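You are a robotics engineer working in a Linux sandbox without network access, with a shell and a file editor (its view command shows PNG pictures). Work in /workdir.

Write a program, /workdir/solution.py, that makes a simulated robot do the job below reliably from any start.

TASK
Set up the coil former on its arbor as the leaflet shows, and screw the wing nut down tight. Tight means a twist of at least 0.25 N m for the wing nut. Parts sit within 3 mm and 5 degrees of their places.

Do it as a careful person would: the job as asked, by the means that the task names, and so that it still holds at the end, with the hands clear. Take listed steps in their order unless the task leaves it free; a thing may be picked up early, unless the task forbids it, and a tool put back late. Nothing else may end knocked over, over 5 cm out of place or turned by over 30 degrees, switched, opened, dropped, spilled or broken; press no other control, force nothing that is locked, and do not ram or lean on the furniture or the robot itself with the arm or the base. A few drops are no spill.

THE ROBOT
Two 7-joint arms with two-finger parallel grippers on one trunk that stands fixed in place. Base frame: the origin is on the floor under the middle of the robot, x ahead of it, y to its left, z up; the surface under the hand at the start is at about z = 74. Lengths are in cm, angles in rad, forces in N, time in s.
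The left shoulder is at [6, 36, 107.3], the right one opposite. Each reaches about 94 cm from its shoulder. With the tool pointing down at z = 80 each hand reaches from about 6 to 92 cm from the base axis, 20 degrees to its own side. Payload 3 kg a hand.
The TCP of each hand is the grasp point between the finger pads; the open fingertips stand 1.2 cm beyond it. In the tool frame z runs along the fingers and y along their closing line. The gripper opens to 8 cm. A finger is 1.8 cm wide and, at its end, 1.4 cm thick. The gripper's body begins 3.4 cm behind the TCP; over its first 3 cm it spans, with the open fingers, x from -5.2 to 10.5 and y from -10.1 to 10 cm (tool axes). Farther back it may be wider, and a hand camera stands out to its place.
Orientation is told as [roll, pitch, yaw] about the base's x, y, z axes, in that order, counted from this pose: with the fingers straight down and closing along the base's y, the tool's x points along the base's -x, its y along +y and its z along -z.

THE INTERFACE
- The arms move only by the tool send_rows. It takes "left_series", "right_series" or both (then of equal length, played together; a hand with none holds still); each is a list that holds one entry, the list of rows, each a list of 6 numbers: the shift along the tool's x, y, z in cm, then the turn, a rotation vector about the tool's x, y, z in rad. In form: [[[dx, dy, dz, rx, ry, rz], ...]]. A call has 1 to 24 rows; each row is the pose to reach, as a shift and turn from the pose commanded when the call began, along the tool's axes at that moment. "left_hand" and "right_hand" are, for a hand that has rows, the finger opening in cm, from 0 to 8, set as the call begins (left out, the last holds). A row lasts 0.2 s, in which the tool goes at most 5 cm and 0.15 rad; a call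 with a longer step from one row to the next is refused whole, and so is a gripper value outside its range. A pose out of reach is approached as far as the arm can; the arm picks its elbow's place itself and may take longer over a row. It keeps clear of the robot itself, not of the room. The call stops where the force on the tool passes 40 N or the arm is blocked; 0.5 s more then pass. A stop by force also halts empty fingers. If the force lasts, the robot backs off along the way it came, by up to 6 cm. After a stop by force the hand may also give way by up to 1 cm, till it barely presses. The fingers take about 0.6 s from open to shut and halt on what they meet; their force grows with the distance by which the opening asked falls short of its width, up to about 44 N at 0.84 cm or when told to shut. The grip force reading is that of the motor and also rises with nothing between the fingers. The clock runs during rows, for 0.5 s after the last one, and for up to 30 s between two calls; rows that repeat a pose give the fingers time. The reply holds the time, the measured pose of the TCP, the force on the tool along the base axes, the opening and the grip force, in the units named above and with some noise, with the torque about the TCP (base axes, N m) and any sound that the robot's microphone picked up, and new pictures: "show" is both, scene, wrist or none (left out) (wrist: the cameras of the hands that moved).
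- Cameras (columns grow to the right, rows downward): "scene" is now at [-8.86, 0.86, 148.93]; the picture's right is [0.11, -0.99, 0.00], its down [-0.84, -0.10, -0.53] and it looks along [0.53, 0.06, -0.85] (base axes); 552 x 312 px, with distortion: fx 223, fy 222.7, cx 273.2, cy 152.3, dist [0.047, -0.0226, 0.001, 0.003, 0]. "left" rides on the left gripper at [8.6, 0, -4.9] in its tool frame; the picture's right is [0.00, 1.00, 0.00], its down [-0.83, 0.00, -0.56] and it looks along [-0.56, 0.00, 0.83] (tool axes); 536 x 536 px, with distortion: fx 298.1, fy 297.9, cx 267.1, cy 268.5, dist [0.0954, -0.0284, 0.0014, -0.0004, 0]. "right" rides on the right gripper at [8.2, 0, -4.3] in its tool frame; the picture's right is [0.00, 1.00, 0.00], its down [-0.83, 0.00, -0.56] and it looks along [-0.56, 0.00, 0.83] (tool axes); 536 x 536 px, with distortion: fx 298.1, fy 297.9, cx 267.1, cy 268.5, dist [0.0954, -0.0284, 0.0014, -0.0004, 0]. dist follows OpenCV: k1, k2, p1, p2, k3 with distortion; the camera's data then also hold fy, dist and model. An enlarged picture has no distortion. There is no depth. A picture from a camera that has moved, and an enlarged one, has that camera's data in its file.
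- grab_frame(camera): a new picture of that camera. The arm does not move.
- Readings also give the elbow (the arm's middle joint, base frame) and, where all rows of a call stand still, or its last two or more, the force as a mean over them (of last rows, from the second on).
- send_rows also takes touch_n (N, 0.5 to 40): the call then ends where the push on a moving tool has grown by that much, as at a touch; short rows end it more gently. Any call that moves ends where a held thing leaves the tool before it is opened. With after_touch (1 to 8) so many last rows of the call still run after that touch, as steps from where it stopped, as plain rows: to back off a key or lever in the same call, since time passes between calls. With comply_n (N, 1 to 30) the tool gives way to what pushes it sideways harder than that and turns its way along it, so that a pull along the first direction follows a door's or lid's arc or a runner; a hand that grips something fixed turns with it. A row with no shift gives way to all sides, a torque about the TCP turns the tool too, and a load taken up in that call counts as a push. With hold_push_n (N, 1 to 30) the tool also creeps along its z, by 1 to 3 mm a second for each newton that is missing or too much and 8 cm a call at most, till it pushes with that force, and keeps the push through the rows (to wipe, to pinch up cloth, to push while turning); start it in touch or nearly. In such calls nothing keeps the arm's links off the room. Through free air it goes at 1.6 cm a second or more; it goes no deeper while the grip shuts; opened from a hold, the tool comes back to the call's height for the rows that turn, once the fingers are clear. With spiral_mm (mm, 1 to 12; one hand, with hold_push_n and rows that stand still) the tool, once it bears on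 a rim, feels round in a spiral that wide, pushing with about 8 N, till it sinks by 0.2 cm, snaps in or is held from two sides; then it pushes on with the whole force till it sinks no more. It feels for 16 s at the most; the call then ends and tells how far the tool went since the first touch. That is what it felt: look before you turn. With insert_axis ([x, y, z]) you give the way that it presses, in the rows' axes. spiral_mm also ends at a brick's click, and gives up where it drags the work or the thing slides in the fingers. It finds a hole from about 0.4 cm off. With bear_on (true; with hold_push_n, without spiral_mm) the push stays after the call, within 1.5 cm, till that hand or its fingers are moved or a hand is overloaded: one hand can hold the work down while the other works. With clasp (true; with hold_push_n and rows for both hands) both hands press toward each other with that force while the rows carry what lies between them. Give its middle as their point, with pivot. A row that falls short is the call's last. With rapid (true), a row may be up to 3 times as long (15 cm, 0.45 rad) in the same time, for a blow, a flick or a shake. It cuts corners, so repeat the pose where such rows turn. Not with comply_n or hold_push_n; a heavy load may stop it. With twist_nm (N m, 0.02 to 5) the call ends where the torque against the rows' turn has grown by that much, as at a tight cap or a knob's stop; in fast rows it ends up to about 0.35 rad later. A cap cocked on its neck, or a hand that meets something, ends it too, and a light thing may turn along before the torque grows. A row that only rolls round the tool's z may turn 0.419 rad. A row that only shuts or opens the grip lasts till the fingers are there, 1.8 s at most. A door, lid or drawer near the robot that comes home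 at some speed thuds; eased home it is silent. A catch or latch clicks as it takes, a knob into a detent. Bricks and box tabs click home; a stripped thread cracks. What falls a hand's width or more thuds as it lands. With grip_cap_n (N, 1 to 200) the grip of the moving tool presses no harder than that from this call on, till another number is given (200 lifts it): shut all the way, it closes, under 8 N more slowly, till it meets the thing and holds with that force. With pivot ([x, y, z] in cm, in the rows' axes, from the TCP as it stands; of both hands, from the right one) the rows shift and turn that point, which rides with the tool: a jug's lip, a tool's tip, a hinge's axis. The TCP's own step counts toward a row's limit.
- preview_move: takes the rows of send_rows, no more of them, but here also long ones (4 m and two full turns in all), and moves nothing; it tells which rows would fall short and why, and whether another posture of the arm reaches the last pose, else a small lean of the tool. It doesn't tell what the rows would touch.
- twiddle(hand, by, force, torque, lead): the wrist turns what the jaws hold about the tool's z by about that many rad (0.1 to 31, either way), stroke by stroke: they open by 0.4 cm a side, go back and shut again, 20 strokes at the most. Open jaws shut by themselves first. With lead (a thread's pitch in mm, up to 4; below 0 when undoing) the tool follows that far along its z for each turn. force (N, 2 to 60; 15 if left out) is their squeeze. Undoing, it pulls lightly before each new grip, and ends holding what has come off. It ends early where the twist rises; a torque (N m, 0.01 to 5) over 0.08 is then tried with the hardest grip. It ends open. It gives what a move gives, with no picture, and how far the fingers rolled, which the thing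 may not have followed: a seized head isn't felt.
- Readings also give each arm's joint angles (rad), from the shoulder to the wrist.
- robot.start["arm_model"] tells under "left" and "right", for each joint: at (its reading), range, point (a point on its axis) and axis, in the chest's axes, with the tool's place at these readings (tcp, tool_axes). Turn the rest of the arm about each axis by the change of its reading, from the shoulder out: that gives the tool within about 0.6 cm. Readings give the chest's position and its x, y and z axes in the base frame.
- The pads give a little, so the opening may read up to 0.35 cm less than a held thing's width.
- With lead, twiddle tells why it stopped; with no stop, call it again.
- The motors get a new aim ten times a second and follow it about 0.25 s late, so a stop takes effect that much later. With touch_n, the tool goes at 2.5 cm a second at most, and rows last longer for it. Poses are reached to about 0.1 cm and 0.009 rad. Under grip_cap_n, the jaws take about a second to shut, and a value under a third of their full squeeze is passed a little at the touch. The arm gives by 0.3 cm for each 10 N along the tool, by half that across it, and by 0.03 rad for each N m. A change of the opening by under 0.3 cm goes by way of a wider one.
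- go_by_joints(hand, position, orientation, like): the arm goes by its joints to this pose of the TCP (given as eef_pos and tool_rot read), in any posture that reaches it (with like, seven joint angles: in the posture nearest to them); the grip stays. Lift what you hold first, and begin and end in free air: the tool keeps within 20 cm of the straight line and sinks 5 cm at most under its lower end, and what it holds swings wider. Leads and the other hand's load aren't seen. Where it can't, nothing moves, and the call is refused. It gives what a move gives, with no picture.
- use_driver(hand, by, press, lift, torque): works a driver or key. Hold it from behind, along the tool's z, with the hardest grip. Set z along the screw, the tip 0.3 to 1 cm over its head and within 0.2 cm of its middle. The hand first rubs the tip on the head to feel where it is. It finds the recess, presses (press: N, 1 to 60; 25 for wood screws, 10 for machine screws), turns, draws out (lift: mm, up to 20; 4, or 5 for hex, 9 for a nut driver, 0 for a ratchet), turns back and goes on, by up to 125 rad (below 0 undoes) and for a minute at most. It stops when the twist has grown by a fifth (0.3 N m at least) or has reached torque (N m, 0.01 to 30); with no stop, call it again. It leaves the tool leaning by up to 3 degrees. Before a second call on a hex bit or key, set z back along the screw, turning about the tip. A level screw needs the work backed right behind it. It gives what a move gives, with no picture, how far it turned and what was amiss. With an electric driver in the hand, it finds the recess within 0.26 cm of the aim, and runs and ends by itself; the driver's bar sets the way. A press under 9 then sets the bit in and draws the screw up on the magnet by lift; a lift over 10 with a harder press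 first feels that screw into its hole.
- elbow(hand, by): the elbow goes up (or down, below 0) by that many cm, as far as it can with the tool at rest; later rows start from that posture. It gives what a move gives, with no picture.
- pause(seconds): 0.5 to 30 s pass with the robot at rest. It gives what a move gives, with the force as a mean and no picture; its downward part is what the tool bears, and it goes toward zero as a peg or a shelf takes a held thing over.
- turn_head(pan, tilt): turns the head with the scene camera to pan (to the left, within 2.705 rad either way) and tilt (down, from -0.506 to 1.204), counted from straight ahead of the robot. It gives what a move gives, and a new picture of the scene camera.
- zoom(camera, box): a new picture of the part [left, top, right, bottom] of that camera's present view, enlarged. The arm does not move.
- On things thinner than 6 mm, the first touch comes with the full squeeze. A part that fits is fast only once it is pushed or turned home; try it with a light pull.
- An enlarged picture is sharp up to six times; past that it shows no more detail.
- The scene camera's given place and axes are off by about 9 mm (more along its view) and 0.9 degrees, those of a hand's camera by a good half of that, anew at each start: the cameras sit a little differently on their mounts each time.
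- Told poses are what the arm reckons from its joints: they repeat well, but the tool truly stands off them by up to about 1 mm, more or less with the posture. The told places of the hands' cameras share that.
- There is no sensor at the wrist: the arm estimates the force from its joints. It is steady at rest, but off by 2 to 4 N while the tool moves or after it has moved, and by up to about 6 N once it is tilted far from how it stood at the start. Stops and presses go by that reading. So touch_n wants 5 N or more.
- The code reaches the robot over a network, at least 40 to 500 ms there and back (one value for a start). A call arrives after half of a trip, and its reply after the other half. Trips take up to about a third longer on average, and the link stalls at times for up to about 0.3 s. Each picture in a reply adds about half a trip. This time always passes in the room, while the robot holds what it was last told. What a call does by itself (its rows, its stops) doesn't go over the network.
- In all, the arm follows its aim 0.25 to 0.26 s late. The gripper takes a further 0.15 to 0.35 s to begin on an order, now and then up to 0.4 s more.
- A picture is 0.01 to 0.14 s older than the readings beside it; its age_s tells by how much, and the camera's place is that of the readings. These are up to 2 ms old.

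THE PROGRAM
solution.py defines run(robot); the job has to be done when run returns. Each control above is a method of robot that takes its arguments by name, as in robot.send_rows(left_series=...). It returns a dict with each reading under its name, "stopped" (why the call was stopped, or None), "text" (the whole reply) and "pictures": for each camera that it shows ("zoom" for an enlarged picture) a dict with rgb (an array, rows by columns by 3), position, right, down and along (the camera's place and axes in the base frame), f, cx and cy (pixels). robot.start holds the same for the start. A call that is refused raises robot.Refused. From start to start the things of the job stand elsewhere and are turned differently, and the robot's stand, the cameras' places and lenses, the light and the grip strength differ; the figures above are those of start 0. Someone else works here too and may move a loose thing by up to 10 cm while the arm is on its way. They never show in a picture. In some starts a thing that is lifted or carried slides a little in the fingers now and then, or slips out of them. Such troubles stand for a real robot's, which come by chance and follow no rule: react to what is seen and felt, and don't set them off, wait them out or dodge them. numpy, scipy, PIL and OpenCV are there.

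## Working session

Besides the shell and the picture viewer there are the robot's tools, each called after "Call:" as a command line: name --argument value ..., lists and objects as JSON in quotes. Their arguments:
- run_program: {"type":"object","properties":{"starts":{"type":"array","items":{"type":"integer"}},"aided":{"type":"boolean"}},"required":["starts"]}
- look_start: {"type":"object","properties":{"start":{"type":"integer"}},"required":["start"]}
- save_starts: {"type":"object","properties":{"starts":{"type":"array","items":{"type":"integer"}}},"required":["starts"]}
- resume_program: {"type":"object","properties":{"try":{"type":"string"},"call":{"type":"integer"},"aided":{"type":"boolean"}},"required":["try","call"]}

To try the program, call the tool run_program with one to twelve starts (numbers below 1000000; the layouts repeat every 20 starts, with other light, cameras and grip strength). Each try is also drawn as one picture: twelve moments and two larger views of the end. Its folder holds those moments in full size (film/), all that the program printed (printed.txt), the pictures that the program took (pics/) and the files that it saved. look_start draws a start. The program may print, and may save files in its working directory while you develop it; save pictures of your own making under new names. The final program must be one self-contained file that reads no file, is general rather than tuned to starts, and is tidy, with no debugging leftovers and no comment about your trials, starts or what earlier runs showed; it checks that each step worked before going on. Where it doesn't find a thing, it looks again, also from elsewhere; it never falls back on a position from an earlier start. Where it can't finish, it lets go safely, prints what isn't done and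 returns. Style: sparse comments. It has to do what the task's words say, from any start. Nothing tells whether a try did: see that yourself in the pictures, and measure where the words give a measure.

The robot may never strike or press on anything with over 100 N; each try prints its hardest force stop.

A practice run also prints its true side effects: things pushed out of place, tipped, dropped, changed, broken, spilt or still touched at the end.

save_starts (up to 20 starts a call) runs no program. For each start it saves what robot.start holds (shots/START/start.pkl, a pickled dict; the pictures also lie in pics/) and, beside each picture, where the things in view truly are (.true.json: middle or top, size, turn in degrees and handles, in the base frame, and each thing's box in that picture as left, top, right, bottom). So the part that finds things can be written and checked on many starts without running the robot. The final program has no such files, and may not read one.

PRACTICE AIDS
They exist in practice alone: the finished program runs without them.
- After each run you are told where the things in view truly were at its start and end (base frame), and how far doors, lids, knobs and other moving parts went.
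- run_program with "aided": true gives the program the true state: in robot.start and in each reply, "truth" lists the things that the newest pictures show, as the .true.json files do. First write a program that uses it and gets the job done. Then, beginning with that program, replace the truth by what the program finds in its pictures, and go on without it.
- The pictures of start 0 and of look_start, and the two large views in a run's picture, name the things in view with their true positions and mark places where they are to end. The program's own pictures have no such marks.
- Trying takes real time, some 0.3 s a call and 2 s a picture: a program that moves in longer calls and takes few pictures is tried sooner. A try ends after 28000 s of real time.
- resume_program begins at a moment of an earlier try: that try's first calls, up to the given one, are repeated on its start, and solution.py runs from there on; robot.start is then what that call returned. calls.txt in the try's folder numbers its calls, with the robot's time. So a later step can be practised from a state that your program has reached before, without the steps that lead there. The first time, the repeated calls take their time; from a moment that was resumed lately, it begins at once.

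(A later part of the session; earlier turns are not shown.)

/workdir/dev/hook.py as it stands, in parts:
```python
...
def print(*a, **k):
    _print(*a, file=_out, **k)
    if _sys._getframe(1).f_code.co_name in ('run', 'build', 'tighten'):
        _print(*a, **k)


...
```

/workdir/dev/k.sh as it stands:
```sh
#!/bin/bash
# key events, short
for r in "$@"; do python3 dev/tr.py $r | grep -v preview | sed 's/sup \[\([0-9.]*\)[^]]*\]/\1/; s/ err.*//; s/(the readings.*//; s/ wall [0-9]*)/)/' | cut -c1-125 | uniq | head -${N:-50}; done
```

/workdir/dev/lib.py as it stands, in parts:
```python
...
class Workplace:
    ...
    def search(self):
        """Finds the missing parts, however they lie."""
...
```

View /workdir/pics/t.png

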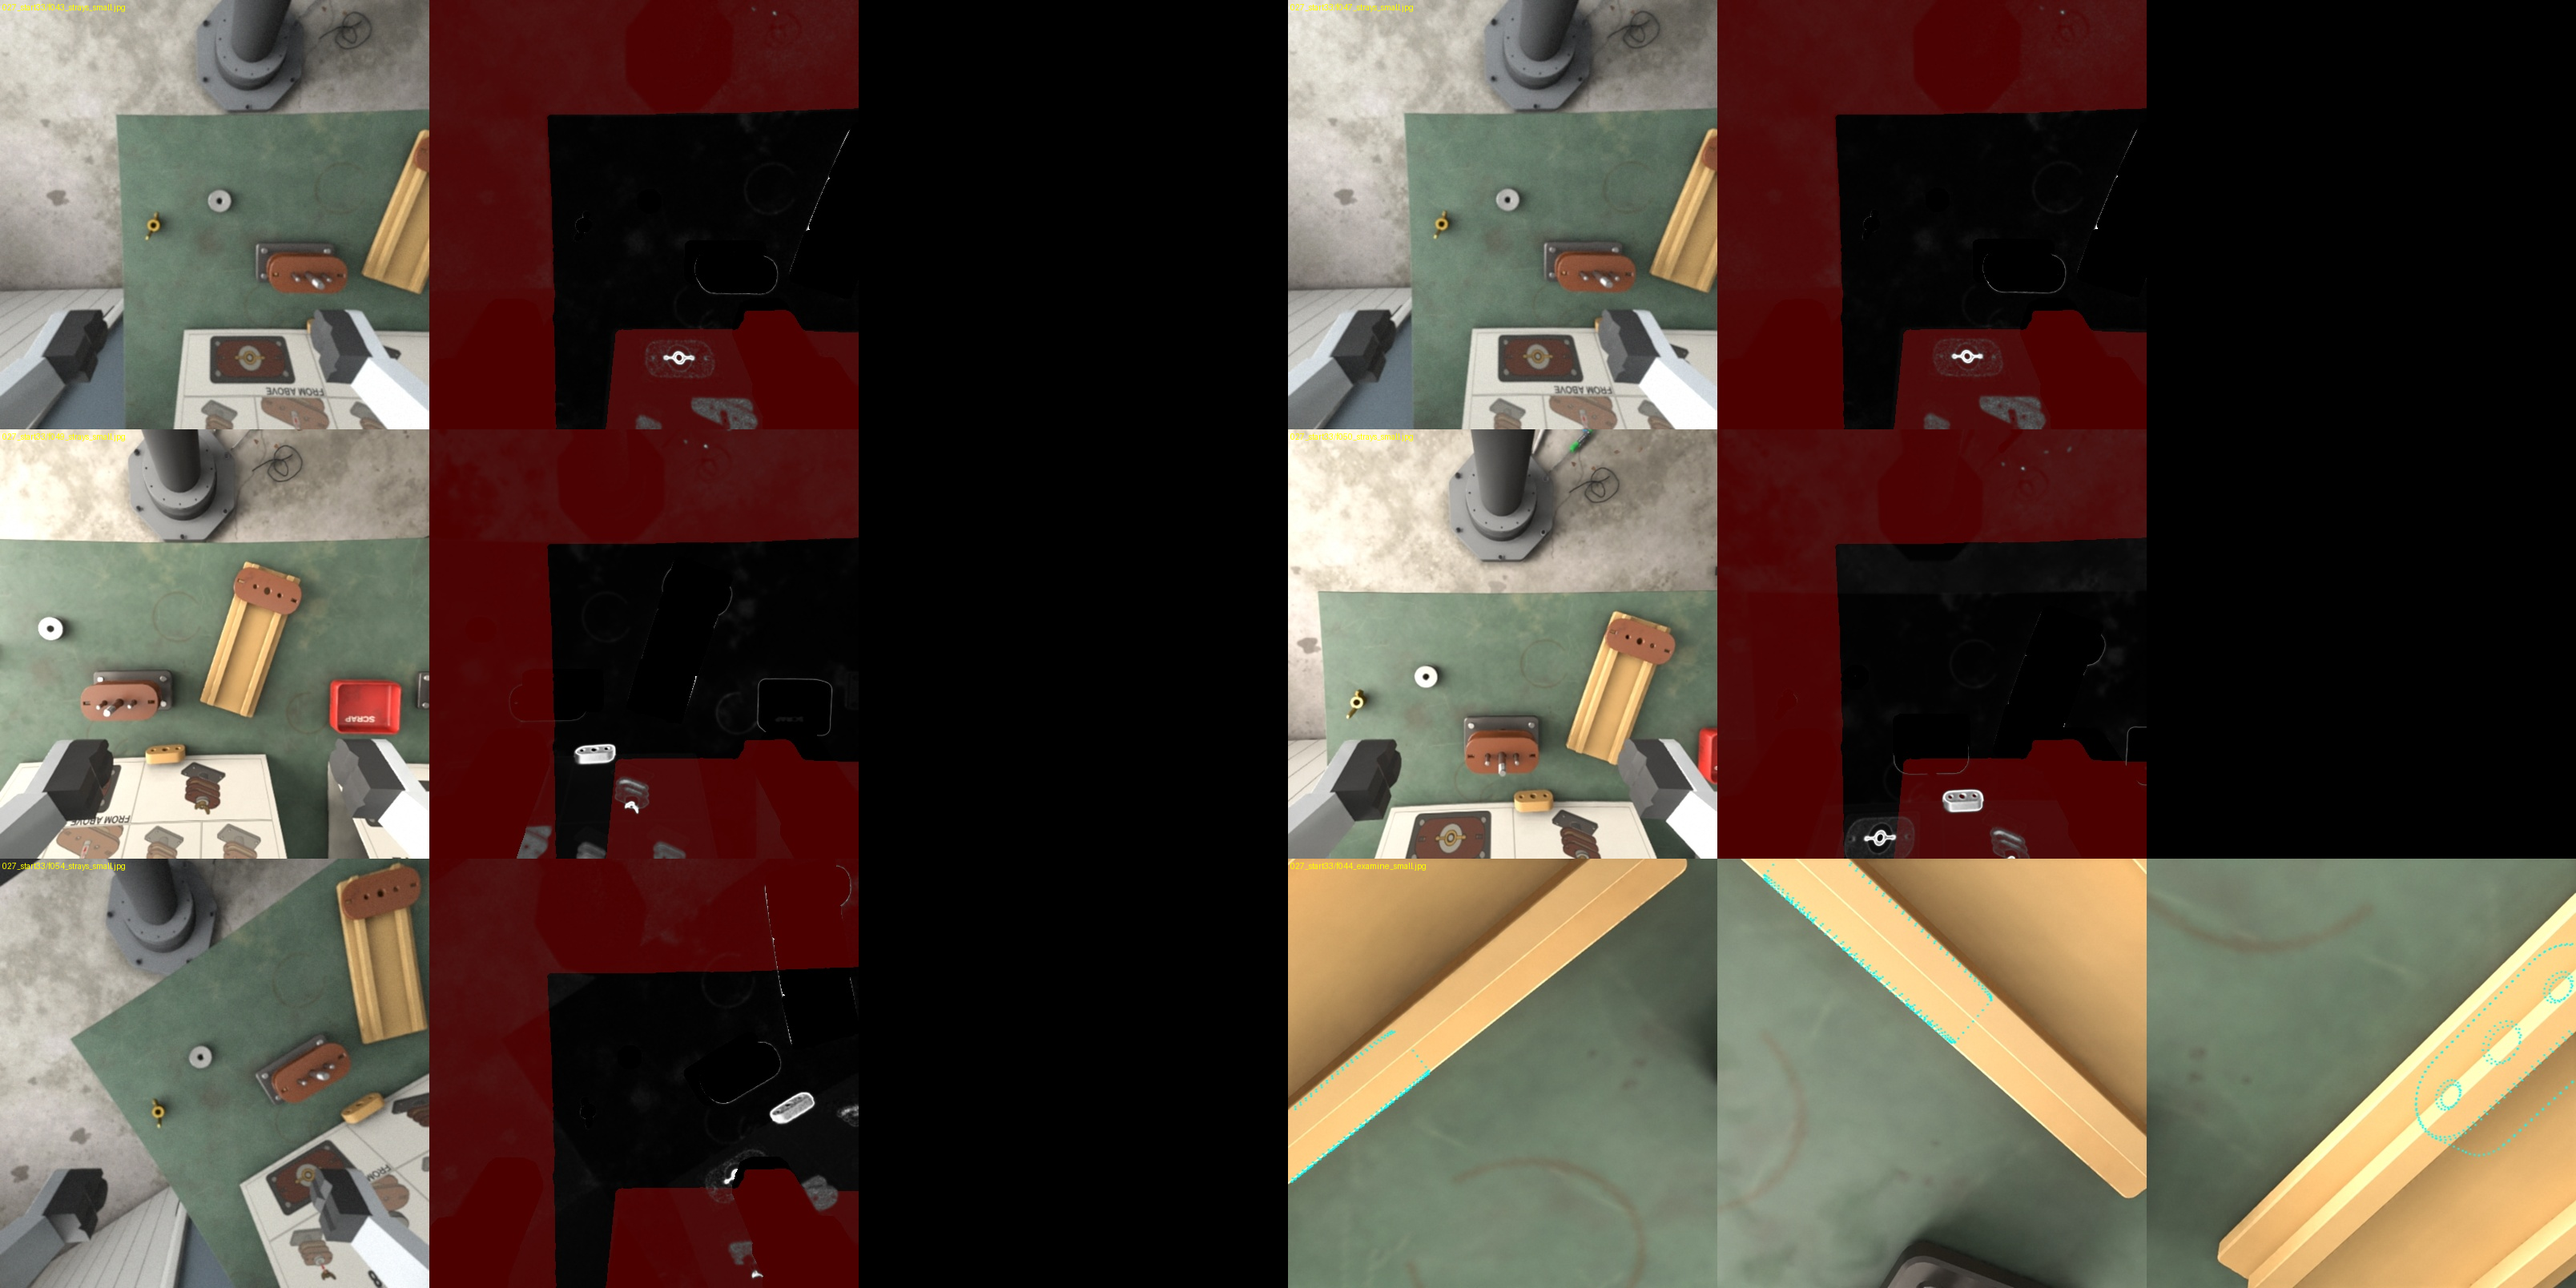

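```bash
cd /workdir && grep -B4 "steps farther" runs/027_start37/trace.txt | cut -c1-120; dev/k.sh runs/027_start32 runs/027_start36 runs/027_start19 runs/027_start12 | grep -v "cpu\|Done"; grep -h "^EXAMINE.* True" runs/02[2-7]*/trace.txt | python3 -c "
import sys,re
v=sorted((max(eval(re.search(r'sup (\[.*?\])',l).group(1))), l.split()[1][13:]) for l in sys.stdin); print(len(v), v[:14])"; grep -h "^EXAMINE.* False" runs/02[2-7]*/trace.txt | python3 -c "
import sys,re
v=sorted((max(eval(re.search(r'sup (\[.*?\])',l).group(1)),default=0), l.split()[1][13:]) for l in sys.stdin); print(len(v), v[-8:])"
```

```text
  #163 t230.7 l n12 {'touch_n': 9} -> [ 10.21 -14.92   1.88] [0.001, 0.003, -2.59] F[0.4, 2.5, -1.2] Mz -0.01 w5.21 g0.0
    f049_confirm_large sup 0.84 [ 10.29 -14.99   0.02] yaw 2.12 tilt 0.00 moved [-0.01 -0.01  0.  ] err [-0.02  0.01 -0.
  #165 t232.6 l n4 {'grip_cap_n': 200, 'left_hand': 0.0} -> [ 10.2  -14.93   1.87] [0.0, 0.003, -2.59] F[1.2, 0.5, -1.4]
slip_on (built 1 wall 535)
Trouble: row 14 steps farther than a row can; nothing moved.
== runs/027_start32
#73 TESTDROP large block [-0.1 -0.02 14.09] yaw 0.00 tilt 3.09
#95 f029_large True 0.76 [0.49 6.66 0.06] yaw -2.66 tilt 0.00
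#95 nudge large block (built 1)
#124 f036_large True 0.78 [5.45 7.42 0.1 ] yaw -2.21 tilt 0.01
#124 nudge large block (built 1)
#151 f043_large True 0.82 [9.08 7.32 0.06] yaw -1.87 tilt 0.00
#179 TESTDROP cheek [-4.23 0.52 13.11] yaw -3.08 tilt 3.14
#199 f055_cheek True 0.74 [-4.78 5.91 0.76] yaw 0.54 tilt 0.26
#199 nudge cheek (built 2)
#225 f061_cheek True 0.71 [-6.87 8.23 1.01] yaw -2.73 tilt 3.06
#225 nudge cheek (built 2)
#250 f067_cheek True 0.69 [-4.46 7.38 0.09] yaw 0.42 tilt 0.01
#250 nudge cheek (built 2)
#277 f073_cheek True 0.71 [2.56 7.54 0.05] yaw -2.72 tilt 0.01
#277 nudge cheek (built 2)
#303 f079_cheek True 0.71 [12.62 7.7 0.09] yaw -2.72 tilt 0.00
#315 f081_small True 0.83 [12.27 -0.91 0.1 ] yaw 2.92 tilt 0.01
#315 nudge cheek (built 2)
#342 f087_cheek True 0.71 [21.88 4. 0.08] yaw -2.72 tilt 0.01
#404 TESTDROP collar [ 5.65 -5.29 13.58] yaw -1.32 tilt 3.14
#420 f104_collar True 0.81 [ 7.02 -6.57 0.05] yaw 1.51 tilt 0.01
#424 Trouble: the collar is not where it was.
#438 f108_collar True 0.84 [ 1.56 -9.67 0.01] yaw 0.07 tilt 0.00
  #463 r n4  -> [ 21.61 -19.48   1.24]  row 1 : the force on the tool passed its limit at 40 N 
#464 Trouble: the fingers missed the wing nut.
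#476 f116_wing True 0.82 [ 21.25 -19.38 0.09] yaw 2.91 tilt 0.00
#487 TESTDROP wing nut [ 1.89 -1.73 13.61] yaw -0.22 tilt 3.14
#502 f120_wing True 0.8 [ 2.1 -2.31 8.91] yaw -3.13 tilt 0.01
#603 The wing nut took a twist of 0.59 N m.
== runs/027_start36
#39 nudge small block (built 0)
#73 f024_small True 0.84 [4.68 7.86 0.06] yaw -3.06 tilt 0.00
#82 lay_down (built 0)
#96 f027_small True 0.82 [12.04 -9.05 0.07] yaw -3.06 tilt 0.00
#187 TESTDROP collar [ 2.71 -7.48 6.13] yaw -1.57 tilt 3.14
#203 f052_collar True 0.82 [ 3.49 -10.09 0.04] yaw -0.16 tilt 0.01
  #210 r n12  -> [ 3.48 -9.96  1.33]  row 12 : the force on the tool passed its limit at 40 N 
#300 Trouble: the fingers missed the wing nut.
  #301 r n3  -> [ 0.14  0.12 14.  ]  row 3 : the held thing left the tool
#316 f071_wing True 0.85 [-0. 0.01 10.28] yaw 0.82 tilt 0.01
#388 The wing nut took a twist of 0.74 N m.
== runs/027_start19
#54 lay_down (built 0)
#68 f019_wing True 0.81 [12.01 -5.95 0.06] yaw 3.11 tilt 0.00
#132 TESTDROP small block [ 9.08 -3.97 10.92] yaw 0.01 tilt 3.14
#150 f039_small True 0.88 [ 9.48 -4.41 0.67] yaw -2.86 tilt 0.46
#158 lay_down (built 3)
#173 f041_small True 0.87 [ 6.14 -12.11 0.04] yaw -2.85 tilt 0.00
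  #200 r n4  -> [-7.43  1.86 13.06] [0.0, 0.004, 1.665] F[0.3, 0.1, -0.4] Mz 0.13 w6.83 g0.1 q3 0.4  ['heard: thud']
#200 TESTDROP cheek [-7.52 1.79 13.13] yaw 0.09 tilt 3.14
#218 f051_cheek True 0.69 [-12.56 2.81 1.09] yaw 0.14 tilt 0.19
  #263 l n4  -> [ 3.49 -1.67 13.67] [0.0, -0.002, -1.571] F[0.5, -1.5, 0.2] Mz -0.1 w3.42 g0.1 q3 -0.4  ['heard: thud']
#263 TESTDROP wing nut [ 3.47 -1.69 13.66] yaw 3.14 tilt 3.14
#280 f062_wing True 0.74 [10.65 -8.11 2.43] yaw -0.92 tilt 3.13
#288 lay_down (built 6)
#304 f064_wing True 0.23 [ 11.66 -11.96 0.06] yaw -1.69 tilt 0.02
#408 The wing nut took a twist of 0.74 N m.
== runs/027_start12
#56 TESTDROP cheek [ 0.35 -0.34 13.07] yaw -0.00 tilt 3.09
#78 f026_cheek True 0.7 [-5.51 -5.32 0.95] yaw -0.96 tilt 0.19
#78 nudge cheek (built 0)
#104 f034_cheek True 0.73 [-4.11 -8.75 0.5 ] yaw -0.96 tilt 0.10
#104 nudge cheek (built 0)
#131 f042_cheek True 0.75 [ -1.56 -11.18 0.07] yaw 2.18 tilt 0.01
#159 TESTDROP large block [ 0.17 0.43 14.09] yaw 0.00 tilt 3.13
#182 f055_large True 0.76 [-6.3 8.81 0.03] yaw -2.61 tilt 0.01
#182 nudge large block (built 1)
#208 f062_large True 0.81 [0.15 7.5 0.04] yaw -2.16 tilt 0.01
#208 nudge large block (built 1)
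#236 f069_large True 0.79 [4.69 7.75 0.07] yaw -1.93 tilt 0.01
  #240 l n0  -> [-45.97 -20.94  38.11] [-0.002, -0.003, 0.0] F[0.9, -2.1, 0.7] Mz 0.17 w8.01 g0.1 q3 0.0 UNWIND  
#248 lay_down (built 1)
#262 f072_large True 0.45 [21.08 -8.57 0.05] yaw 1.22 tilt 0.00
#303 Trouble: the small block is not where it was.
#319 f086_small True 0.8 [19.19 -3.87 0.05] yaw -0.18 tilt 0.00
#330 TESTDROP small block [ 9.56 -1.93 9.01] yaw -0.09 tilt 3.14
#348 f093_small True 0.85 [ 9.84 -2.11 0.04] yaw 3.04 tilt 0.01
#357 lay_down (built 3)
#371 f096_small True 0.8 [17.96 -5.93 0.06] yaw 3.04 tilt 0.00
#537 The wing nut took a twist of 0.72 N m.
249 [(0.49, 'small'), (0.62, 'cheek'), (0.62, 'large'), (0.62, 'large'), (0.63, 'cheek'), (0.64, 'cheek'), (0.65, 'cheek'), (0.66, 'cheek'), (0.67, 'cheek'), (0.67, 'cheek'), (0.67, 'cheek'), (0.67, 'cheek'), (0.67, 'large'), (0.68, 'cheek')]
12 [(0.26, 'small'), (0.26, 'wing'), (0.27, 'collar'), (0.29, 'small'), (0.29, 'small'), (0.31, 'large'), (0.31, 'wing'), (0.31, 'wing')]
```

```bash
cd /workdir; wc -l src/*.py; cat mk.sh; cat src/a_shapes.py
```

```text
  242 src/a_shapes.py
  374 src/b_vision.py
  208 src/c_arm.py
  373 src/d_job.py
  431 src/e_job.py
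 1628 total
#!/bin/bash
cd /workdir
cat src/[a-e]_*.py > dev/lib.py
if [ "$1" = final ]; then cp dev/lib.py solution.py; else cat dev/lib.py dev/hook.py $1 > solution.py; fi
python3 -c "import ast;ast.parse(open('solution.py').read())"
"""Builds the coil former on its arbor and screws the wing nut down. Lengths in cm, angles in rad."""
import contextlib
import functools
import heapq
import itertools

import cv2
import numpy as np
from scipy.spatial.transform import Rotation

BENCH = 74.0
UP = np.array([0.0, 0.0, 1.0])
DOWN = np.diag([-1.0, 1.0, -1.0])


# ---------------------------------------------------------------- geometry

def spin(*vector):
    return cv2.Rodrigues(np.array(vector, float))[0]


def spin_of(R):
    return cv2.Rodrigues(np.ascontiguousarray(R))[0].ravel()


def frame(place=(0, 0, 0), R=np.eye(3)):
    T = np.eye(4)
    T[:3, :3], T[:3, 3] = R, place
    return T


def level(x, y, z, yaw):
    return frame((x, y, z), spin(0, 0, yaw))


def shifted(T, *by):
    return frame(T[:3, 3] + by, T[:3, :3])


def inv(T):
    return frame(-T[:3, :3].T @ T[:3, 3], T[:3, :3].T)


def put(T, points):
    return points @ T[:3, :3].T + T[:3, 3]


def unit(v):
    return v / np.maximum(np.linalg.norm(v, axis=-1, keepdims=True), 1e-9)


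def yaw_of(T):
    return np.arctan2(T[1, 0], T[0, 0])


def tilt_of(T):
    return np.arccos(np.clip(T[2, 2], -1, 1))


def apart(A, B):
    return np.linalg.norm(A[:2, 3] - B[:2, 3])


def wrap(angle, period=2 * np.pi):
    return (angle + period / 2) % period - period / 2


def along(corners, step):
    """Points and tangents along a closed polygon."""
    ends = np.roll(corners, -1, axis=0)
    points, tangents = [], []
    for a, b in zip(corners, ends):
        length = np.linalg.norm(b - a)
        if length > 1e-3:
            n = max(1, round(length / step))
            points.append(a + np.outer((np.arange(n) + 0.5) / n, b - a))
            tangents.append(np.tile((b - a) / length, (n, 1)))
    return np.vstack(points), np.vstack(tangents)


class Prism:
    """An upright prism over a rounded rectangle, with chamfered ends."""

    def __init__(self, length, width, radius, bottom, top, chamfer=0.0, x=0.0, y=0.0, facets=8):
        self.middle = np.array([x, y])
        self.core = np.array([length, width]) / 2 - radius
        self.radius, self.bottom, self.top = radius, bottom, top
        self.chamfer, self.facets = chamfer, facets

    def aside(self, P):
        x = np.abs(P[..., 0] - self.middle[0]) - self.core[0]
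        y = np.abs(P[..., 1] - self.middle[1]) - self.core[1]
        return np.hypot(np.maximum(x, 0), np.maximum(y, 0)) + np.minimum(np.maximum(x, y), 0) - self.radius

    def distance(self, P):
        side = self.aside(P)
        end = np.maximum(self.bottom - P[..., 2], P[..., 2] - self.top)
        plain = np.hypot(np.maximum(side, 0), np.maximum(end, 0)) + np.minimum(np.maximum(side, end), 0)
        return np.maximum(plain, (side + end + self.chamfer) * 0.707)

    def outline(self, z, grown=0.0):
        corners = []
        for k, signs in enumerate([(1, 1), (-1, 1), (-1, -1), (1, -1)]):
            a = (k + np.linspace(0, 1, self.facets + 1)) * np.pi / 2
            corners.append(self.middle + self.core * signs + (self.radius + grown) * np.c_[np.cos(a), np.sin(a)])
        corners = np.vstack(corners)
        return np.c_[corners, np.full(len(corners), z)]

    def ring(self, z, grown=0.0, step=0.22):
        return along(self.outline(z, grown), step)

    def rims(self, sign):
        c = self.chamfer
        return [self.ring(self.top, -sign * c), self.ring(self.top - c),
                self.ring(self.bottom + c), self.ring(self.bottom, -sign * c)]

    def flanks(self, eye):
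        """The two upright lines along which the eye grazes the side."""
        heights = np.arange(self.bottom + 0.2, self.top - 0.15, 0.2)
        P = self.ring(0)[0][:, :2]
        ahead, rays = unit(self.middle - eye[:2]), unit(P - eye[:2])
        off = ahead[0] * rays[:, 1] - ahead[1] * rays[:, 0]
        return [(np.c_[np.tile(P[k], (len(heights), 1)), heights], np.tile(UP, (len(heights), 1)))
                for k in (off.argmin(), off.argmax())]

    def cloud(self, step):
        heights = np.linspace(self.bottom, self.top, 2 + int((self.top - self.bottom) / step))
        rim = self.ring(0, step=step)[0]
        rim = rim[::max(1, int(len(rim) * step / (8 * self.core.sum() + 13 * self.radius) * 2))]
        lid = np.array([[x, y, self.top] for x in np.arange(-self.core[0], self.core[0] + 0.01, 2 * step)
                        for y in np.arange(-self.core[1], self.core[1] + 0.01, 2 * step)])
        return np.vstack([rim + z * UP for z in heights] + [lid + np.r_[self.middle, 0]])


def disc(diameter, bottom, top, chamfer=0.0, x=0.0, y=0.0):
    return Prism(diameter, diameter, diameter / 2, bottom, top, chamfer, x, y, 8 if diameter > 1.5 else 5)


def box(x0, x1, y0, y1, z0, z1, radius=0.0):
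    return Prism(x1 - x0, y1 - y0, radius, z0, z1, 0.0, (x0 + x1) / 2, (y0 + y1) / 2, 2)


class Wing:
    """One flat wing of the nut."""
    HALF, REACH, TIP = 0.18, 2.5, 1.64

    def __init__(self, sign):
        self.sign = sign
        self.corners = np.array([[0.9, 0.17], [2.0, 0.75], [self.REACH, self.TIP],
                                 [2.34, 2.27], [1.84, 2.39], [0.9, 1.25]])

    def distance(self, P):
        sides = unit(np.roll(self.corners, -1, axis=0) - self.corners)
        gaps = [(self.sign * P[..., 0] - x) * dz - (P[..., 2] - z) * dx
                for (x, z), (dx, dz) in zip(self.corners, sides)]
        return np.maximum(np.max(gaps, axis=0), np.abs(P[..., 1]) - self.HALF)

    def rims(self, sign=1, step=0.12):
        x, z = self.corners.T
        return [along(np.c_[self.sign * x, np.full(6, y), z], step) for y in (-self.HALF, self.HALF)]

    def flanks(self, eye):
        return []

    def cloud(self, step):
        return np.vstack([points for points, _ in self.rims(step=step)])


class Shape:
    """Solids less holes. The origin is in the middle of the underside, x along the length."""

    def __init__(self, name, solids, holes=(), tint=None):
        self.name, self.solids, self.holes, self.tint = name, solids, holes, tint
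        self.body = solids[0]
        self.length, self.width = 2 * (self.body.core + self.body.radius)
        self.height = self.body.top
        self.middle = self.height / 2 * UP
        if tint is not None:
            self.rims = [r for s in solids for r in s.rims(1)] + [r for h in holes for r in h.rims(-1)]
            self.cloud = np.vstack([s.cloud(0.6) for s in solids])

    def distance(self, P):
        return np.min([s.distance(P) for s in self.solids], axis=0)

    def hides(self, P, eye):
        steps = np.r_[0.06, 0.12, np.arange(0.25, 12, 0.3)]
        rays = P[:, None] + unit(eye - P)[:, None] * steps[:, None]
        depth = self.distance(rays)
        for hole in self.holes:
            side = hole.aside(rays)
            end = np.minimum(hole.top - rays[..., 2], rays[..., 2] - hole.bottom)
            depth = np.maximum(depth, np.maximum(-side, (hole.chamfer - side - end) * 0.707))
        return (depth < -0.015).any(axis=1)

    def edges(self, eye):
        """Points and tangents of the edges that an eye (in this shape's frame) sees."""
        lines = self.rims + [line for s in self.solids for line in s.flanks(eye)]
        P, T = (np.vstack(part) for part in zip(*lines))
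        seen = ~self.hides(P, eye)
        return P[seen], T[seen]

    def sketch(self):
        """A few edge points about the middle, their tangents, and which of them show from each of many sides."""
        P, T = (np.vstack(part) for part in zip(*self.rims))
        P, T = (part[np.linspace(0, len(P) - 1, 150).astype(int)] for part in (P, T))
        sides = unit(np.array([way for way in itertools.product(range(-2, 3), repeat=3) if np.abs(way).max() == 2]))
        return P - self.middle, T, sides, np.array([~self.hides(P, self.middle + 25 * side) for side in sides])


def bores(height):
    return [disc(1.06, 0, height, 0.1), disc(0.68, 0, height, 0.1, 2.1), disc(0.68, 0, height, 0.1, -2.1)]


# A tint is log(green / red), log(green / blue) less the bench's, and how far each strays.
GREY, WOOD = (-0.15, -0.12, 0.07, 0.08), (-0.32, 0.22, 0.13, 0.14)
BROWN, BRASS = (-0.62, 0.15, 0.19, 0.25), (-0.28, 0.65, 0.2, 0.4)

FLANGE, PIN_TOP, THREAD_TOP, STUD_TOP = 4.2, 8.9, 10.8, 11.08
THREAD_PITCH = 0.15
REST_TOP = 1.7
LEAFLET_LEAN = 0.52

ARBOR = Shape("arbor", [
    Prism(13, 7, 0.85, 0, 1.07, 0.14, facets=4), disc(3, 1.07, 3.5),
    Prism(6.4, 3, 1.35, 3.5, FLANGE, 0.04, facets=4),
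    disc(0.98, FLANGE, THREAD_TOP), disc(0.79, THREAD_TOP, STUD_TOP),
    *[disc(0.6, FLANGE - 0.2, PIN_TOP, 0.12, x) for x in (-2.1, 2.1)],
    *[disc(1.0, 0.95, 1.47, 0.08, x, y) for x in (-5.2, 5.2) for y in (-2.2, 2.2)]], tint=GREY)
CHEEK = Shape("cheek", [Prism(11, 5.4, 2.2, 0, 0.5, 0.05, facets=4)],
              bores(0.5) + [Prism(0.9, 0.38, 0.0, 0, 0.5, 0.1, x, facets=1) for x in (-4.65, 4.65)], BROWN)
LARGE = Shape("large block", [Prism(8.8, 3.8, 1.8, 0, 1.6, 0.06, facets=6)], bores(1.6), WOOD)
SMALL = Shape("small block", [Prism(6.6, 2.8, 1.33, 0, 1.6, 0.06, facets=6)], bores(1.6), WOOD)
COLLAR = Shape("collar", [disc(3.8, 0, 1.0, 0.08)], [disc(1.06, 0, 1.0, 0.1)], GREY)
NUT = Shape("wing nut", [disc(2.0, 0, 1.2, 0.05), Wing(1), Wing(-1)], [disc(1.04, 0, 1.2, 0.07)], BRASS)
REST = Shape("rest of one cheek", [box(-4.8, 4.8, -4.4, 4.4, 0, 0.7), box(-3.35, -2.35, -4.4, 4.4, 0.7, REST_TOP),
                                   box(2.35, 3.35, -4.4, 4.4, 0.7, REST_TOP)], tint=WOOD)

LEAFLET_ORDER = [CHEEK, LARGE, CHEEK, SMALL, CHEEK, COLLAR, NUT]
SEATS = FLANGE + np.cumsum([0] + [part.height for part in LEAFLET_ORDER[:-1]])
```

```bash
cd /workdir; cat src/b_vision.py
```

```text
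# ---------------------------------------------------------------- vision

class View:
    """A picture with its camera. `fix` is the camera's shift and turn on its mount, in its own axes;
    `blinds` are the known things, which hide others; `bench` is the bench's tint."""

    def __init__(self, picture, fix=np.zeros(6), blinds=(), bench=None):
        self.picture, self.blinds = picture, list(blinds)
        self.image = cv2.GaussianBlur(picture["rgb"].astype(np.float32), (0, 0), 0.7)
        self.size = np.array(self.image.shape[1::-1])
        steps = np.linalg.norm(self.image[::3, 1:] - self.image[::3, :-1], axis=2)
        self.faint = max(4.0, 3.0 * np.percentile(steps, 40))
        axes = np.array([picture["right"], picture["down"], picture["along"]]).T
        u, _, v = np.linalg.svd(axes)
        self.told = frame(picture["position"], u @ v)
        self.bench = bench_tint(self.image) if bench is None else bench
        self.fields = {}
        self.mount(fix)

    def mount(self, fix):
        self.pose = self.told @ frame(fix[:3], spin(*fix[3:]))
        self.eye = self.pose[:3, 3]

    def project(self, P):
        p = self.picture
        q = (P - self.eye) @ self.pose[:3, :3]
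        depth = np.maximum(q[..., 2], 0.5)
        x, y = q[..., 0] / depth, q[..., 1] / depth
        if p.get("dist") is not None:
            k1, k2, p1, p2, k3 = p["dist"]
            r = np.minimum(x * x + y * y, 2.2)
            gain = 1 + r * (k1 + r * (k2 + r * k3))
            x, y = x * gain + 2 * p1 * x * y + p2 * (r + 2 * x * x), y * gain + p1 * (r + 2 * y * y) + 2 * p2 * x * y
        return np.stack([p["f"] * x + p["cx"], p.get("fy", p["f"]) * y + p["cy"]], axis=-1)

    def holds(self, pixels, margin=3):
        return ((pixels > margin) & (pixels < self.size - 1 - margin)).all(axis=-1)

    def colours(self, pixels):
        return sample(self.image, pixels, cv2.BORDER_REPLICATE)

    def scale(self, point):
        return self.picture["f"] / max(1.0, (point - self.eye) @ self.pose[:3, 2])

    def edges(self, shape, T):
        """The shape's edges that show in this picture, and their share of all that face the camera."""
        P, tangents = shape.edges(put(inv(T), self.eye))
        world = put(T, P)
        seen = self.holds(self.project(world))
        for other, S in self.blinds:
            seen &= ~other.hides(put(inv(S), world), put(inv(S), self.eye))
        return P[seen], tangents[seen], seen.mean() if len(seen) else 0.0

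    def across(self, P, tangents):
        pixels = self.project(P)
        ways = unit(self.project(P + 0.01 * tangents) - pixels)
        return pixels, ways, ways[:, ::-1] * (-1, 1)

    def match(self, P, tangents, reach):
        """For each point the nearest edge across its line: pixel, normal, strength."""
        pixels, ways, normals = self.across(P, tangents)
        span = np.ceil(2.2 * reach + 2)
        offsets = np.arange(-span, span + 0.1, 0.5)
        lines = pixels[:, None] + offsets[:, None] * normals[:, None]
        profile = sum(self.colours(lines + k * ways[:, None]) for k in (-1.5, 0, 1.5)) / 3
        slope = np.linalg.norm(profile[:, 2:] - profile[:, :-2], axis=2)
        offsets = offsets[1:-1]
        strength = slope ** 2 / (slope ** 2 + self.faint ** 2)
        strength[:, 1:-1] *= (slope[:, 1:-1] >= slope[:, 2:]) & (slope[:, 1:-1] > slope[:, :-2])
        strength[:, [0, -1]] = 0
        rows = np.arange(len(P))
        best = np.clip((strength * np.exp(-0.5 * (offsets / reach) ** 2)).argmax(axis=1), 1, len(offsets) - 2)
        a, b, c = (slope[rows, best + k] for k in (-1, 0, 1))
        offset = offsets[best] + np.clip(0.25 * (a - c) / np.minimum(a - 2 * b + c, -1e-6), -0.5, 0.5)
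        return pixels + offset[:, None] * normals, normals, strength[rows, best]

    def support(self, P, tangents):
        """How well the picture bears these edges out, from 0 to 1."""
        if len(P) < 12:
            return 0.0
        slack = max(0.8, 0.03 * self.scale(P.mean(axis=0)))
        targets, _, strength = self.match(P, tangents, slack)
        miss = np.linalg.norm(targets - self.project(P), axis=1)
        return float(np.mean(strength * np.exp(-0.5 * (miss / slack) ** 2)))

    def field(self, blur):
        blur = round(blur * 2) / 2
        if blur not in self.fields:
            self.fields[blur] = edge_field(self.image, self.faint, blur)
        return self.fields[blur]


def sample(image, pixels, border=cv2.BORDER_CONSTANT):
    pixels = np.clip(pixels, -9, 9999).astype(np.float32)
    return cv2.remap(np.float32(image), pixels[..., 0], pixels[..., 1], cv2.INTER_LINEAR, borderMode=border)


def edge_field(image, faint, blur):
    """Edge directions with the angle doubled, so that clutter cancels out."""
    gx, gy = (cv2.Sobel(image, cv2.CV_32F, dx, 1 - dx, scale=0.125) for dx in (1, 0))
    xx, yy, xy = (gx * gx).sum(axis=2), (gy * gy).sum(axis=2), (gx * gy).sum(axis=2)
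    field = np.dstack([xx - yy, 2 * xy]) / (xx + yy + np.float32(faint) ** 2)[..., None]
    return cv2.GaussianBlur(field, (0, 0), blur)


def doubled(normals):
    x, y = normals[..., 0], normals[..., 1]
    return np.stack([x * x - y * y, 2 * x * y], axis=-1)


def tints(colours):
    logs = np.log(colours + 4)
    return logs[..., 1:2] - logs[..., ::2]


def likeness(tint, kind):
    return np.exp(-0.5 * (((tint - kind[:2]) / kind[2:]) ** 2).sum(axis=-1))


def bench_tint(image):
    tint = tints(image[::4, ::4]).reshape(-1, 2)
    green = (tint.sum(axis=1) > 0.17) & (tint.min(axis=1) > -0.03) & (image[::4, ::4, 1].ravel() > 45)
    return np.median(tint[green], axis=0) if green.sum() > 200 else np.array([0.12, 0.16])


def bare(view, slack):
    return np.linalg.norm(tints(view.image) - view.bench, axis=2) < slack


def bench_likeness(tint):
    return np.clip((tint[..., 0] + 0.13) / 0.07, 0, 1) * np.clip((tint[..., 1] + 0.2) / 0.08, 0, 1)


def slide(view, shape, T, reach):
    """Shifts a pose across the line of sight to where its edges fit the picture best."""
    P, tangents, _ = view.edges(shape, T)
    if len(P) < 12:
        return T, 0.0
    pixels, _, normals = view.across(put(T, P[::2]), tangents[::2] @ T[:3, :3].T)
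    scale = view.scale(T[:3, 3])
    step = max(1.0, reach * scale / 22)
    shifts = np.stack(np.meshgrid(*[np.arange(-reach * scale, reach * scale + 0.1, step)] * 2), -1).reshape(-1, 2)
    found = sample(view.field(max(1.0, step)), pixels[None] + shifts[:, None])
    scores = (found * doubled(normals)).sum(axis=2).mean(axis=1)
    return shifted(T, *(view.pose[:3, :2] @ shifts[scores.argmax()] / scale)), scores.max()


def settle(residuals, x, leeway, reach):
    """Robust Gauss-Newton steps. `residuals(x)` gives pixels and weights; x is held near 0 by `leeway`."""
    for _ in range(2):
        r, weights = residuals(x)
        J = np.array([(residuals(x + 1e-4 * e)[0] - r) / 1e-4 for e in np.eye(len(x))]).T
        w = 0.1 * weights / (1 + (r / (0.7 * reach)) ** 2) ** 2
        x = x - np.linalg.solve(J.T @ (J * w[:, None]) + np.diag(leeway ** -2.0), J.T @ (w * r) + x / leeway ** 2)
    return x


def moved(T, x):
    return frame(T[:3, 3] + T[:3, :3] @ x[:3], T[:3, :3] @ spin(*x[3:6]))


def fit(views, shape, T, leeway, start=None, reach=0.25):
    """Fits a pose near T (`leeway` along and about its own axes) to the edges; gives it and its support."""
    leeway = np.maximum(leeway, 1e-4)
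    offset = np.eye(4) if start is None else inv(T) @ start
    x = np.r_[offset[:3, 3], spin_of(offset[:3, :3])]
    for k, share in enumerate((1, 0.7, 0.45, 0.3, 0.2, 0.14, 0.1)):
        now = moved(T, x)
        if k in (0, 3):
            seen = [(view, *view.edges(shape, now)[:2]) for view in views]
            seen = [entry for entry in seen if len(entry[1]) >= 12]
        if not seen:
            return T, 0.0
        pixels = max(0.9, max(0.03, reach * share) * views[0].scale(now[:3, 3]))
        matches = [view.match(put(now, P), tangents @ now[:3, :3].T, pixels) for view, P, tangents in seen]

        def residuals(x):
            S = moved(T, x)
            return (np.concatenate([((view.project(put(S, P)) - m[0]) * m[1]).sum(axis=1)
                                    for (view, P, _), m in zip(seen, matches)]),
                    np.concatenate([m[2] for m in matches]))

        x = settle(residuals, x, leeway, pixels)
    now = moved(T, x)
    return now, float(np.mean([view.support(put(now, P), t @ now[:3, :3].T) for view, P, t in seen]))


def best_fit(view, shape, guesses, reach, leeway):
    """The pose that fits the picture best, from the guesses slid at their heights; with its support."""
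    def onto_level(guess):
        T, score = slide(view, shape, guess, reach)
        ray = T[:3, 3] - view.eye
        return shifted(T, *(ray * (guess[2, 3] - T[2, 3]) / ray[2])), score

    ranked = sorted(map(onto_level, guesses), key=lambda found: -found[1])
    leeway = np.array(leeway) * (1, 1, 1, 1, 1, shape is not COLLAR)
    return max((fit([view], shape, T, leeway) for T, _ in ranked[:4]), key=lambda found: found[1])


def sighting(view, arbor):
    """The arbor's pose by one picture from a camera whose place is known only roughly; with its support."""
    ray = unit(arbor[:3, 3] - view.eye)
    start, _ = max((slide(view, ARBOR, shifted(arbor, *(depth * ray)), 2.0) for depth in (-1.2, -0.6, 0, 0.6, 1.2)),
                   key=lambda found: found[1])
    return fit([view], ARBOR, arbor, np.array([2, 2, 2, 0.02, 0.02, 0.2]), start)


def calibrate(views, sightings, arbor):
    """Fits the arbor's pose and the camera's place on its mount to pictures from several sides."""
    def unpack(x):
        for view in views:
            view.mount(x[:6])
        return frame(arbor[:3, 3] + x[6:9], spin(0, 0, x[9]) @ arbor[:3, :3])

    def residuals(x):
        S = unpack(x)
        return (np.concatenate([((view.project(put(S, P)) - m[0]) * m[1]).sum(axis=1)
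                                for view, (P, _), m in zip(views, edges, matches)]),
                np.concatenate([m[2] for m in matches]))

    x = np.zeros(10)
    leeway = np.array([0.7, 0.7, 0.9, 0.012, 0.012, 0.012, 3, 3, 0.3, 0.3])
    edges = [view.edges(ARBOR, T)[:2] for view, T in zip(views, sightings)]
    for reaches in ((200, 20, 6, 3), (3, 2), (2, 1.5)):
        matches = [view.match(put(T, P), t @ T[:3, :3].T, reaches[-1])
                   for view, (P, t), T in zip(views, edges, sightings)]
        for reach in reaches:
            x = settle(residuals, x, leeway, reach)
        S = unpack(x)
        sightings = [S] * len(views)
    return S, x[:6], float(np.mean([view.support(put(S, P), t @ S[:3, :3].T) for view, (P, t) in zip(views, edges)]))


def from_above(view, middle, span, height, cell):
    """The picture laid flat on a level plane: rows along y, columns along x."""
    steps = np.arange(-span, span + cell / 2, cell)
    X, Y = np.meshgrid(middle[0] + steps, middle[1] + steps)
    P = np.dstack([X, Y, np.full_like(X, height)])
    pixels = view.project(P)
    shown = view.holds(pixels) & ((P - view.eye) @ view.pose[:3, 2] > 1)
    return view.colours(pixels), shown, P


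def proposals(view, shape, middle, span, height, count, cell=0.16):
    """Level poses where the picture is most like the shape's top face at this height, by outline and tint."""
    image, shown, P = from_above(view, middle, span + 7, height + shape.height, cell)
    tint = tints(image) - view.bench
    layers = np.dstack([edge_field(image, 1.3 * view.faint, 1.0), likeness(tint, shape.tint), bench_likeness(tint)])
    layers = (layers * shown[..., None]).astype(np.float32)
    half = int((shape.length / 2 + 1.5) / cell)
    grid = np.dstack(np.meshgrid(*[np.arange(-half, half + 1) * cell] * 2) + (np.zeros((2 * half + 1,) * 2),))
    rims = [shape.body.ring(0, step=0.1)] + [hole.ring(0, 0.06, 0.1) for hole in shape.holes]
    rims += [s.ring(0) for s in shape.solids[-4:]] if shape is ARBOR else []
    points, tangents = (np.vstack(part) for part in zip(*rims))
    yaws = np.arange(0, np.pi, np.pi / (1 if shape in (COLLAR, NUT) else 30))
    best = np.full(shown.shape, -1.0, np.float32)
    which = np.zeros(shown.shape)
    for yaw in yaws:
        R = spin(0, 0, yaw)
        template = np.zeros((*grid.shape[:2], 4), np.float32)
        columns, rows = (np.round(points @ R.T / cell).astype(int)[:, :2] + half).T
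        np.add.at(template[..., :2], (rows, columns), -doubled(tangents @ R.T) / len(points))
        side = shape.body.aside(grid @ R)
        face = (side < -0.1) & np.all([hole.aside(grid @ R) > 0.1 for hole in shape.holes], axis=0)
        around = (side > 0.4) & (side < 1.2)
        template[..., 2] = 0.4 * face / face.sum() - 0.3 * around / around.sum()
        template[..., 3] = (0.0 if shape is CHEEK else 0.2) * around / around.sum() - 0.2 * face / face.sum()
        score = np.pad(cv2.matchTemplate(layers, template, cv2.TM_CCORR), half, constant_values=-1)
        which[score > best] = yaw
        best = np.maximum(best, score)
    best[~shown | (np.abs(P[..., :2] - middle[:2]).max(axis=2) > span)] = -1
    found = []
    while len(found) < count and best.max() > 0.3:
        k = np.unravel_index(best.argmax(), best.shape)
        found.append((level(*P[k][:2], height, which[k]), float(best[k])))
        best[np.linalg.norm(P[..., :2] - P[k][:2], axis=2) < 0.7 * shape.width] = -1
    return found


def silhouette(view, shape, T, grown=0.15):
    mask = np.zeros(view.image.shape[:2], np.uint8)
    for solid in shape.solids:
        pixels = np.clip(view.project(put(T, solid.cloud(0.6))), -5000, 5000)
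        cv2.fillConvexPoly(mask, cv2.convexHull(pixels.round().astype(np.int32)), 1)
    return cv2.dilate(mask, np.ones((1 + 2 * round(grown * view.scale(T[:3, 3])),) * 2, np.uint8))


def unexplained(view, shape):
    """How far each pixel has the shape's tint while none of the view's known things accounts for it."""
    tint = tints(view.image) - view.bench
    known = np.zeros(tint.shape[:2])
    for other, T in view.blinds:
        known = np.maximum(known, silhouette(view, other, T) * (likeness(tint, other.tint) if other.tint else 1))
    return np.clip(likeness(tint, shape.tint) - 1.3 * known, 0, 1)


class Evidence:
    """What one picture says about a part that may lie in any way."""

    def __init__(self, view, shape, near):
        self.view, self.shape, self.scale = view, shape, view.scale(near)
        self.tinted = unexplained(view, shape)
        known = np.zeros(self.tinted.shape, np.uint8)
        for other, T in view.blinds:
            for pixel in view.project(put(T, view.edges(other, T)[0])) if other.tint else ():
                cv2.circle(known, tuple(int(v) for v in pixel), round(0.13 * self.scale), 1, -1)
        edges = edge_field(view.image, view.faint, 0.5) * (1 - known * (self.tinted < 0.5))[..., None]
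        self.layers = np.dstack([edges, self.tinted - bare(view, 0.09)]).astype(np.float32)
        self.blurred = None

    def blur(self, blur):
        self.blurred = cv2.GaussianBlur(self.layers, (0, 0), blur * self.scale)
        gain = 0.6 * blur * self.scale
        self.blurred[..., :2] *= gain / np.hypot(1, gain * np.linalg.norm(self.blurred[..., :2], axis=2))[..., None]

    def rate(self, places, turns):
        P, tangents, sides, shown = self.shape.sketch
        toward = np.einsum("nij,ni->nj", turns, self.view.eye - places)
        P, tangents = P @ turns.transpose(0, 2, 1), tangents @ turns.transpose(0, 2, 1)
        pixels = self.view.project(places[:, None] + P)
        scales = self.view.picture["f"] / np.linalg.norm(toward, axis=1)[:, None, None]
        ways = (self.view.project(places[:, None] + P + 0.1 * tangents) - pixels) / (0.1 * scales)
        lines = -(sample(self.blurred, pixels)[..., :2] * doubled(ways)).sum(axis=2) - 0.15
        inside = sample(self.blurred, self.view.project(places[:, None] + 0.8 * P[:, ::3]))[..., 2]
        return 2 * (lines * shown[(toward @ sides.T).argmax(axis=1)]).mean(axis=1) + 0.4 * inside.mean(axis=1)


def hunt(views, shape, near, chance):
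    """Likely poses, the best first, of a part that lies somewhere over `near`, by pictures from several sides."""
    clues = [Evidence(view, shape, near) for view in views]
    reach = 2 + shape.length / 4
    grid = chance.uniform((-reach, -reach, BENCH), (reach, reach, BENCH + 13), (30000, 3)) + near * (1, 1, 0)
    weights = np.prod([sample(cv2.GaussianBlur(clue.tinted, (0, 0), 0.25 * shape.width * clue.scale),
                              clue.view.project(grid[None]))[0] + 0.01 for clue in clues], axis=0, dtype=float) ** 1.5
    places = grid[chance.choice(len(grid), 6000, p=weights / weights.sum())]
    slight = Rotation.from_euler("xyz", chance.normal(0, (0.25, 0.25, 9), (3000, 3)))
    turns = np.vstack([slight.as_matrix(), Rotation.from_quat(chance.normal(size=(3000, 4))).as_matrix()])

    def rate(places, turns):
        lowest = places[:, 2] + (turns[:, 2] @ shape.sketch[0].T).min(axis=1)
        return sum(clue.rate(places, turns) for clue in clues) - np.maximum(BENCH - lowest, 0)

    size = 0.2 + shape.length / 36
    for share, count in ((1, 60), (0.75, 48), (0.5, 32), (0.35, 20), (0.22, 10)):
        for clue in clues:
            clue.blur(share * size)
        scores = np.concatenate([rate(places[k:k + 1000], turns[k:k + 1000]) for k in range(0, len(places), 1000)])
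        places, turns = (part[np.argsort(-scores)[:count]] for part in (places, turns))
        for _ in range(5):
            steps = chance.normal(0, share * size, (count, 24, 6)) * np.linspace(0, 1.5, 24)[:, None]
            twists = steps[..., 3:] / (0.4 * np.array([shape.width, shape.length, shape.length]) + 0.5)
            places = places[:, None] + steps[..., :3]
            turns = turns[:, None] @ Rotation.from_rotvec(twists.reshape(-1, 3)).as_matrix().reshape(count, 24, 3, 3)
            scores = rate(places.reshape(-1, 3), turns.reshape(-1, 3, 3)).reshape(count, 24)
            places, turns, scores = (part[np.arange(count), scores.argmax(axis=1)] for part in (places, turns, scores))
    return [frame(places[k] - turns[k] @ shape.middle, turns[k]) for k in np.argsort(-scores)]


def leaflet_foot(view, arbor):
    """The line where the bench meets the bright leaflet behind the arbor; its y points into the leaflet."""
    X, Y = np.meshgrid(np.arange(-16, 16.1, 0.5), np.arange(6, 22, 0.1))
    found = []
    for turn in np.arange(-0.16, 0.161, 0.01):
        T = arbor @ level(0, 0, 0, turn)
        pixels = view.project(put(T, np.dstack([X, Y, 0 * X])))
        colours, shown = view.colours(pixels), view.holds(pixels)
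        bright = np.log(colours.sum(axis=2) + 12)
        green = np.linalg.norm(tints(colours) - view.bench, axis=2) < 0.1
        steps = (np.clip((bright[6:] - bright[:-6]) / 0.4, 0, 1) * green[:-6] * shown[6:] * shown[:-6]).mean(axis=1)
        found.append((steps.max(), T @ level(0, Y[steps.argmax() + 1, 0], 0, 0)))
    score, foot = max(found, key=lambda entry: entry[0])
    return foot if score > 0.4 else None
```

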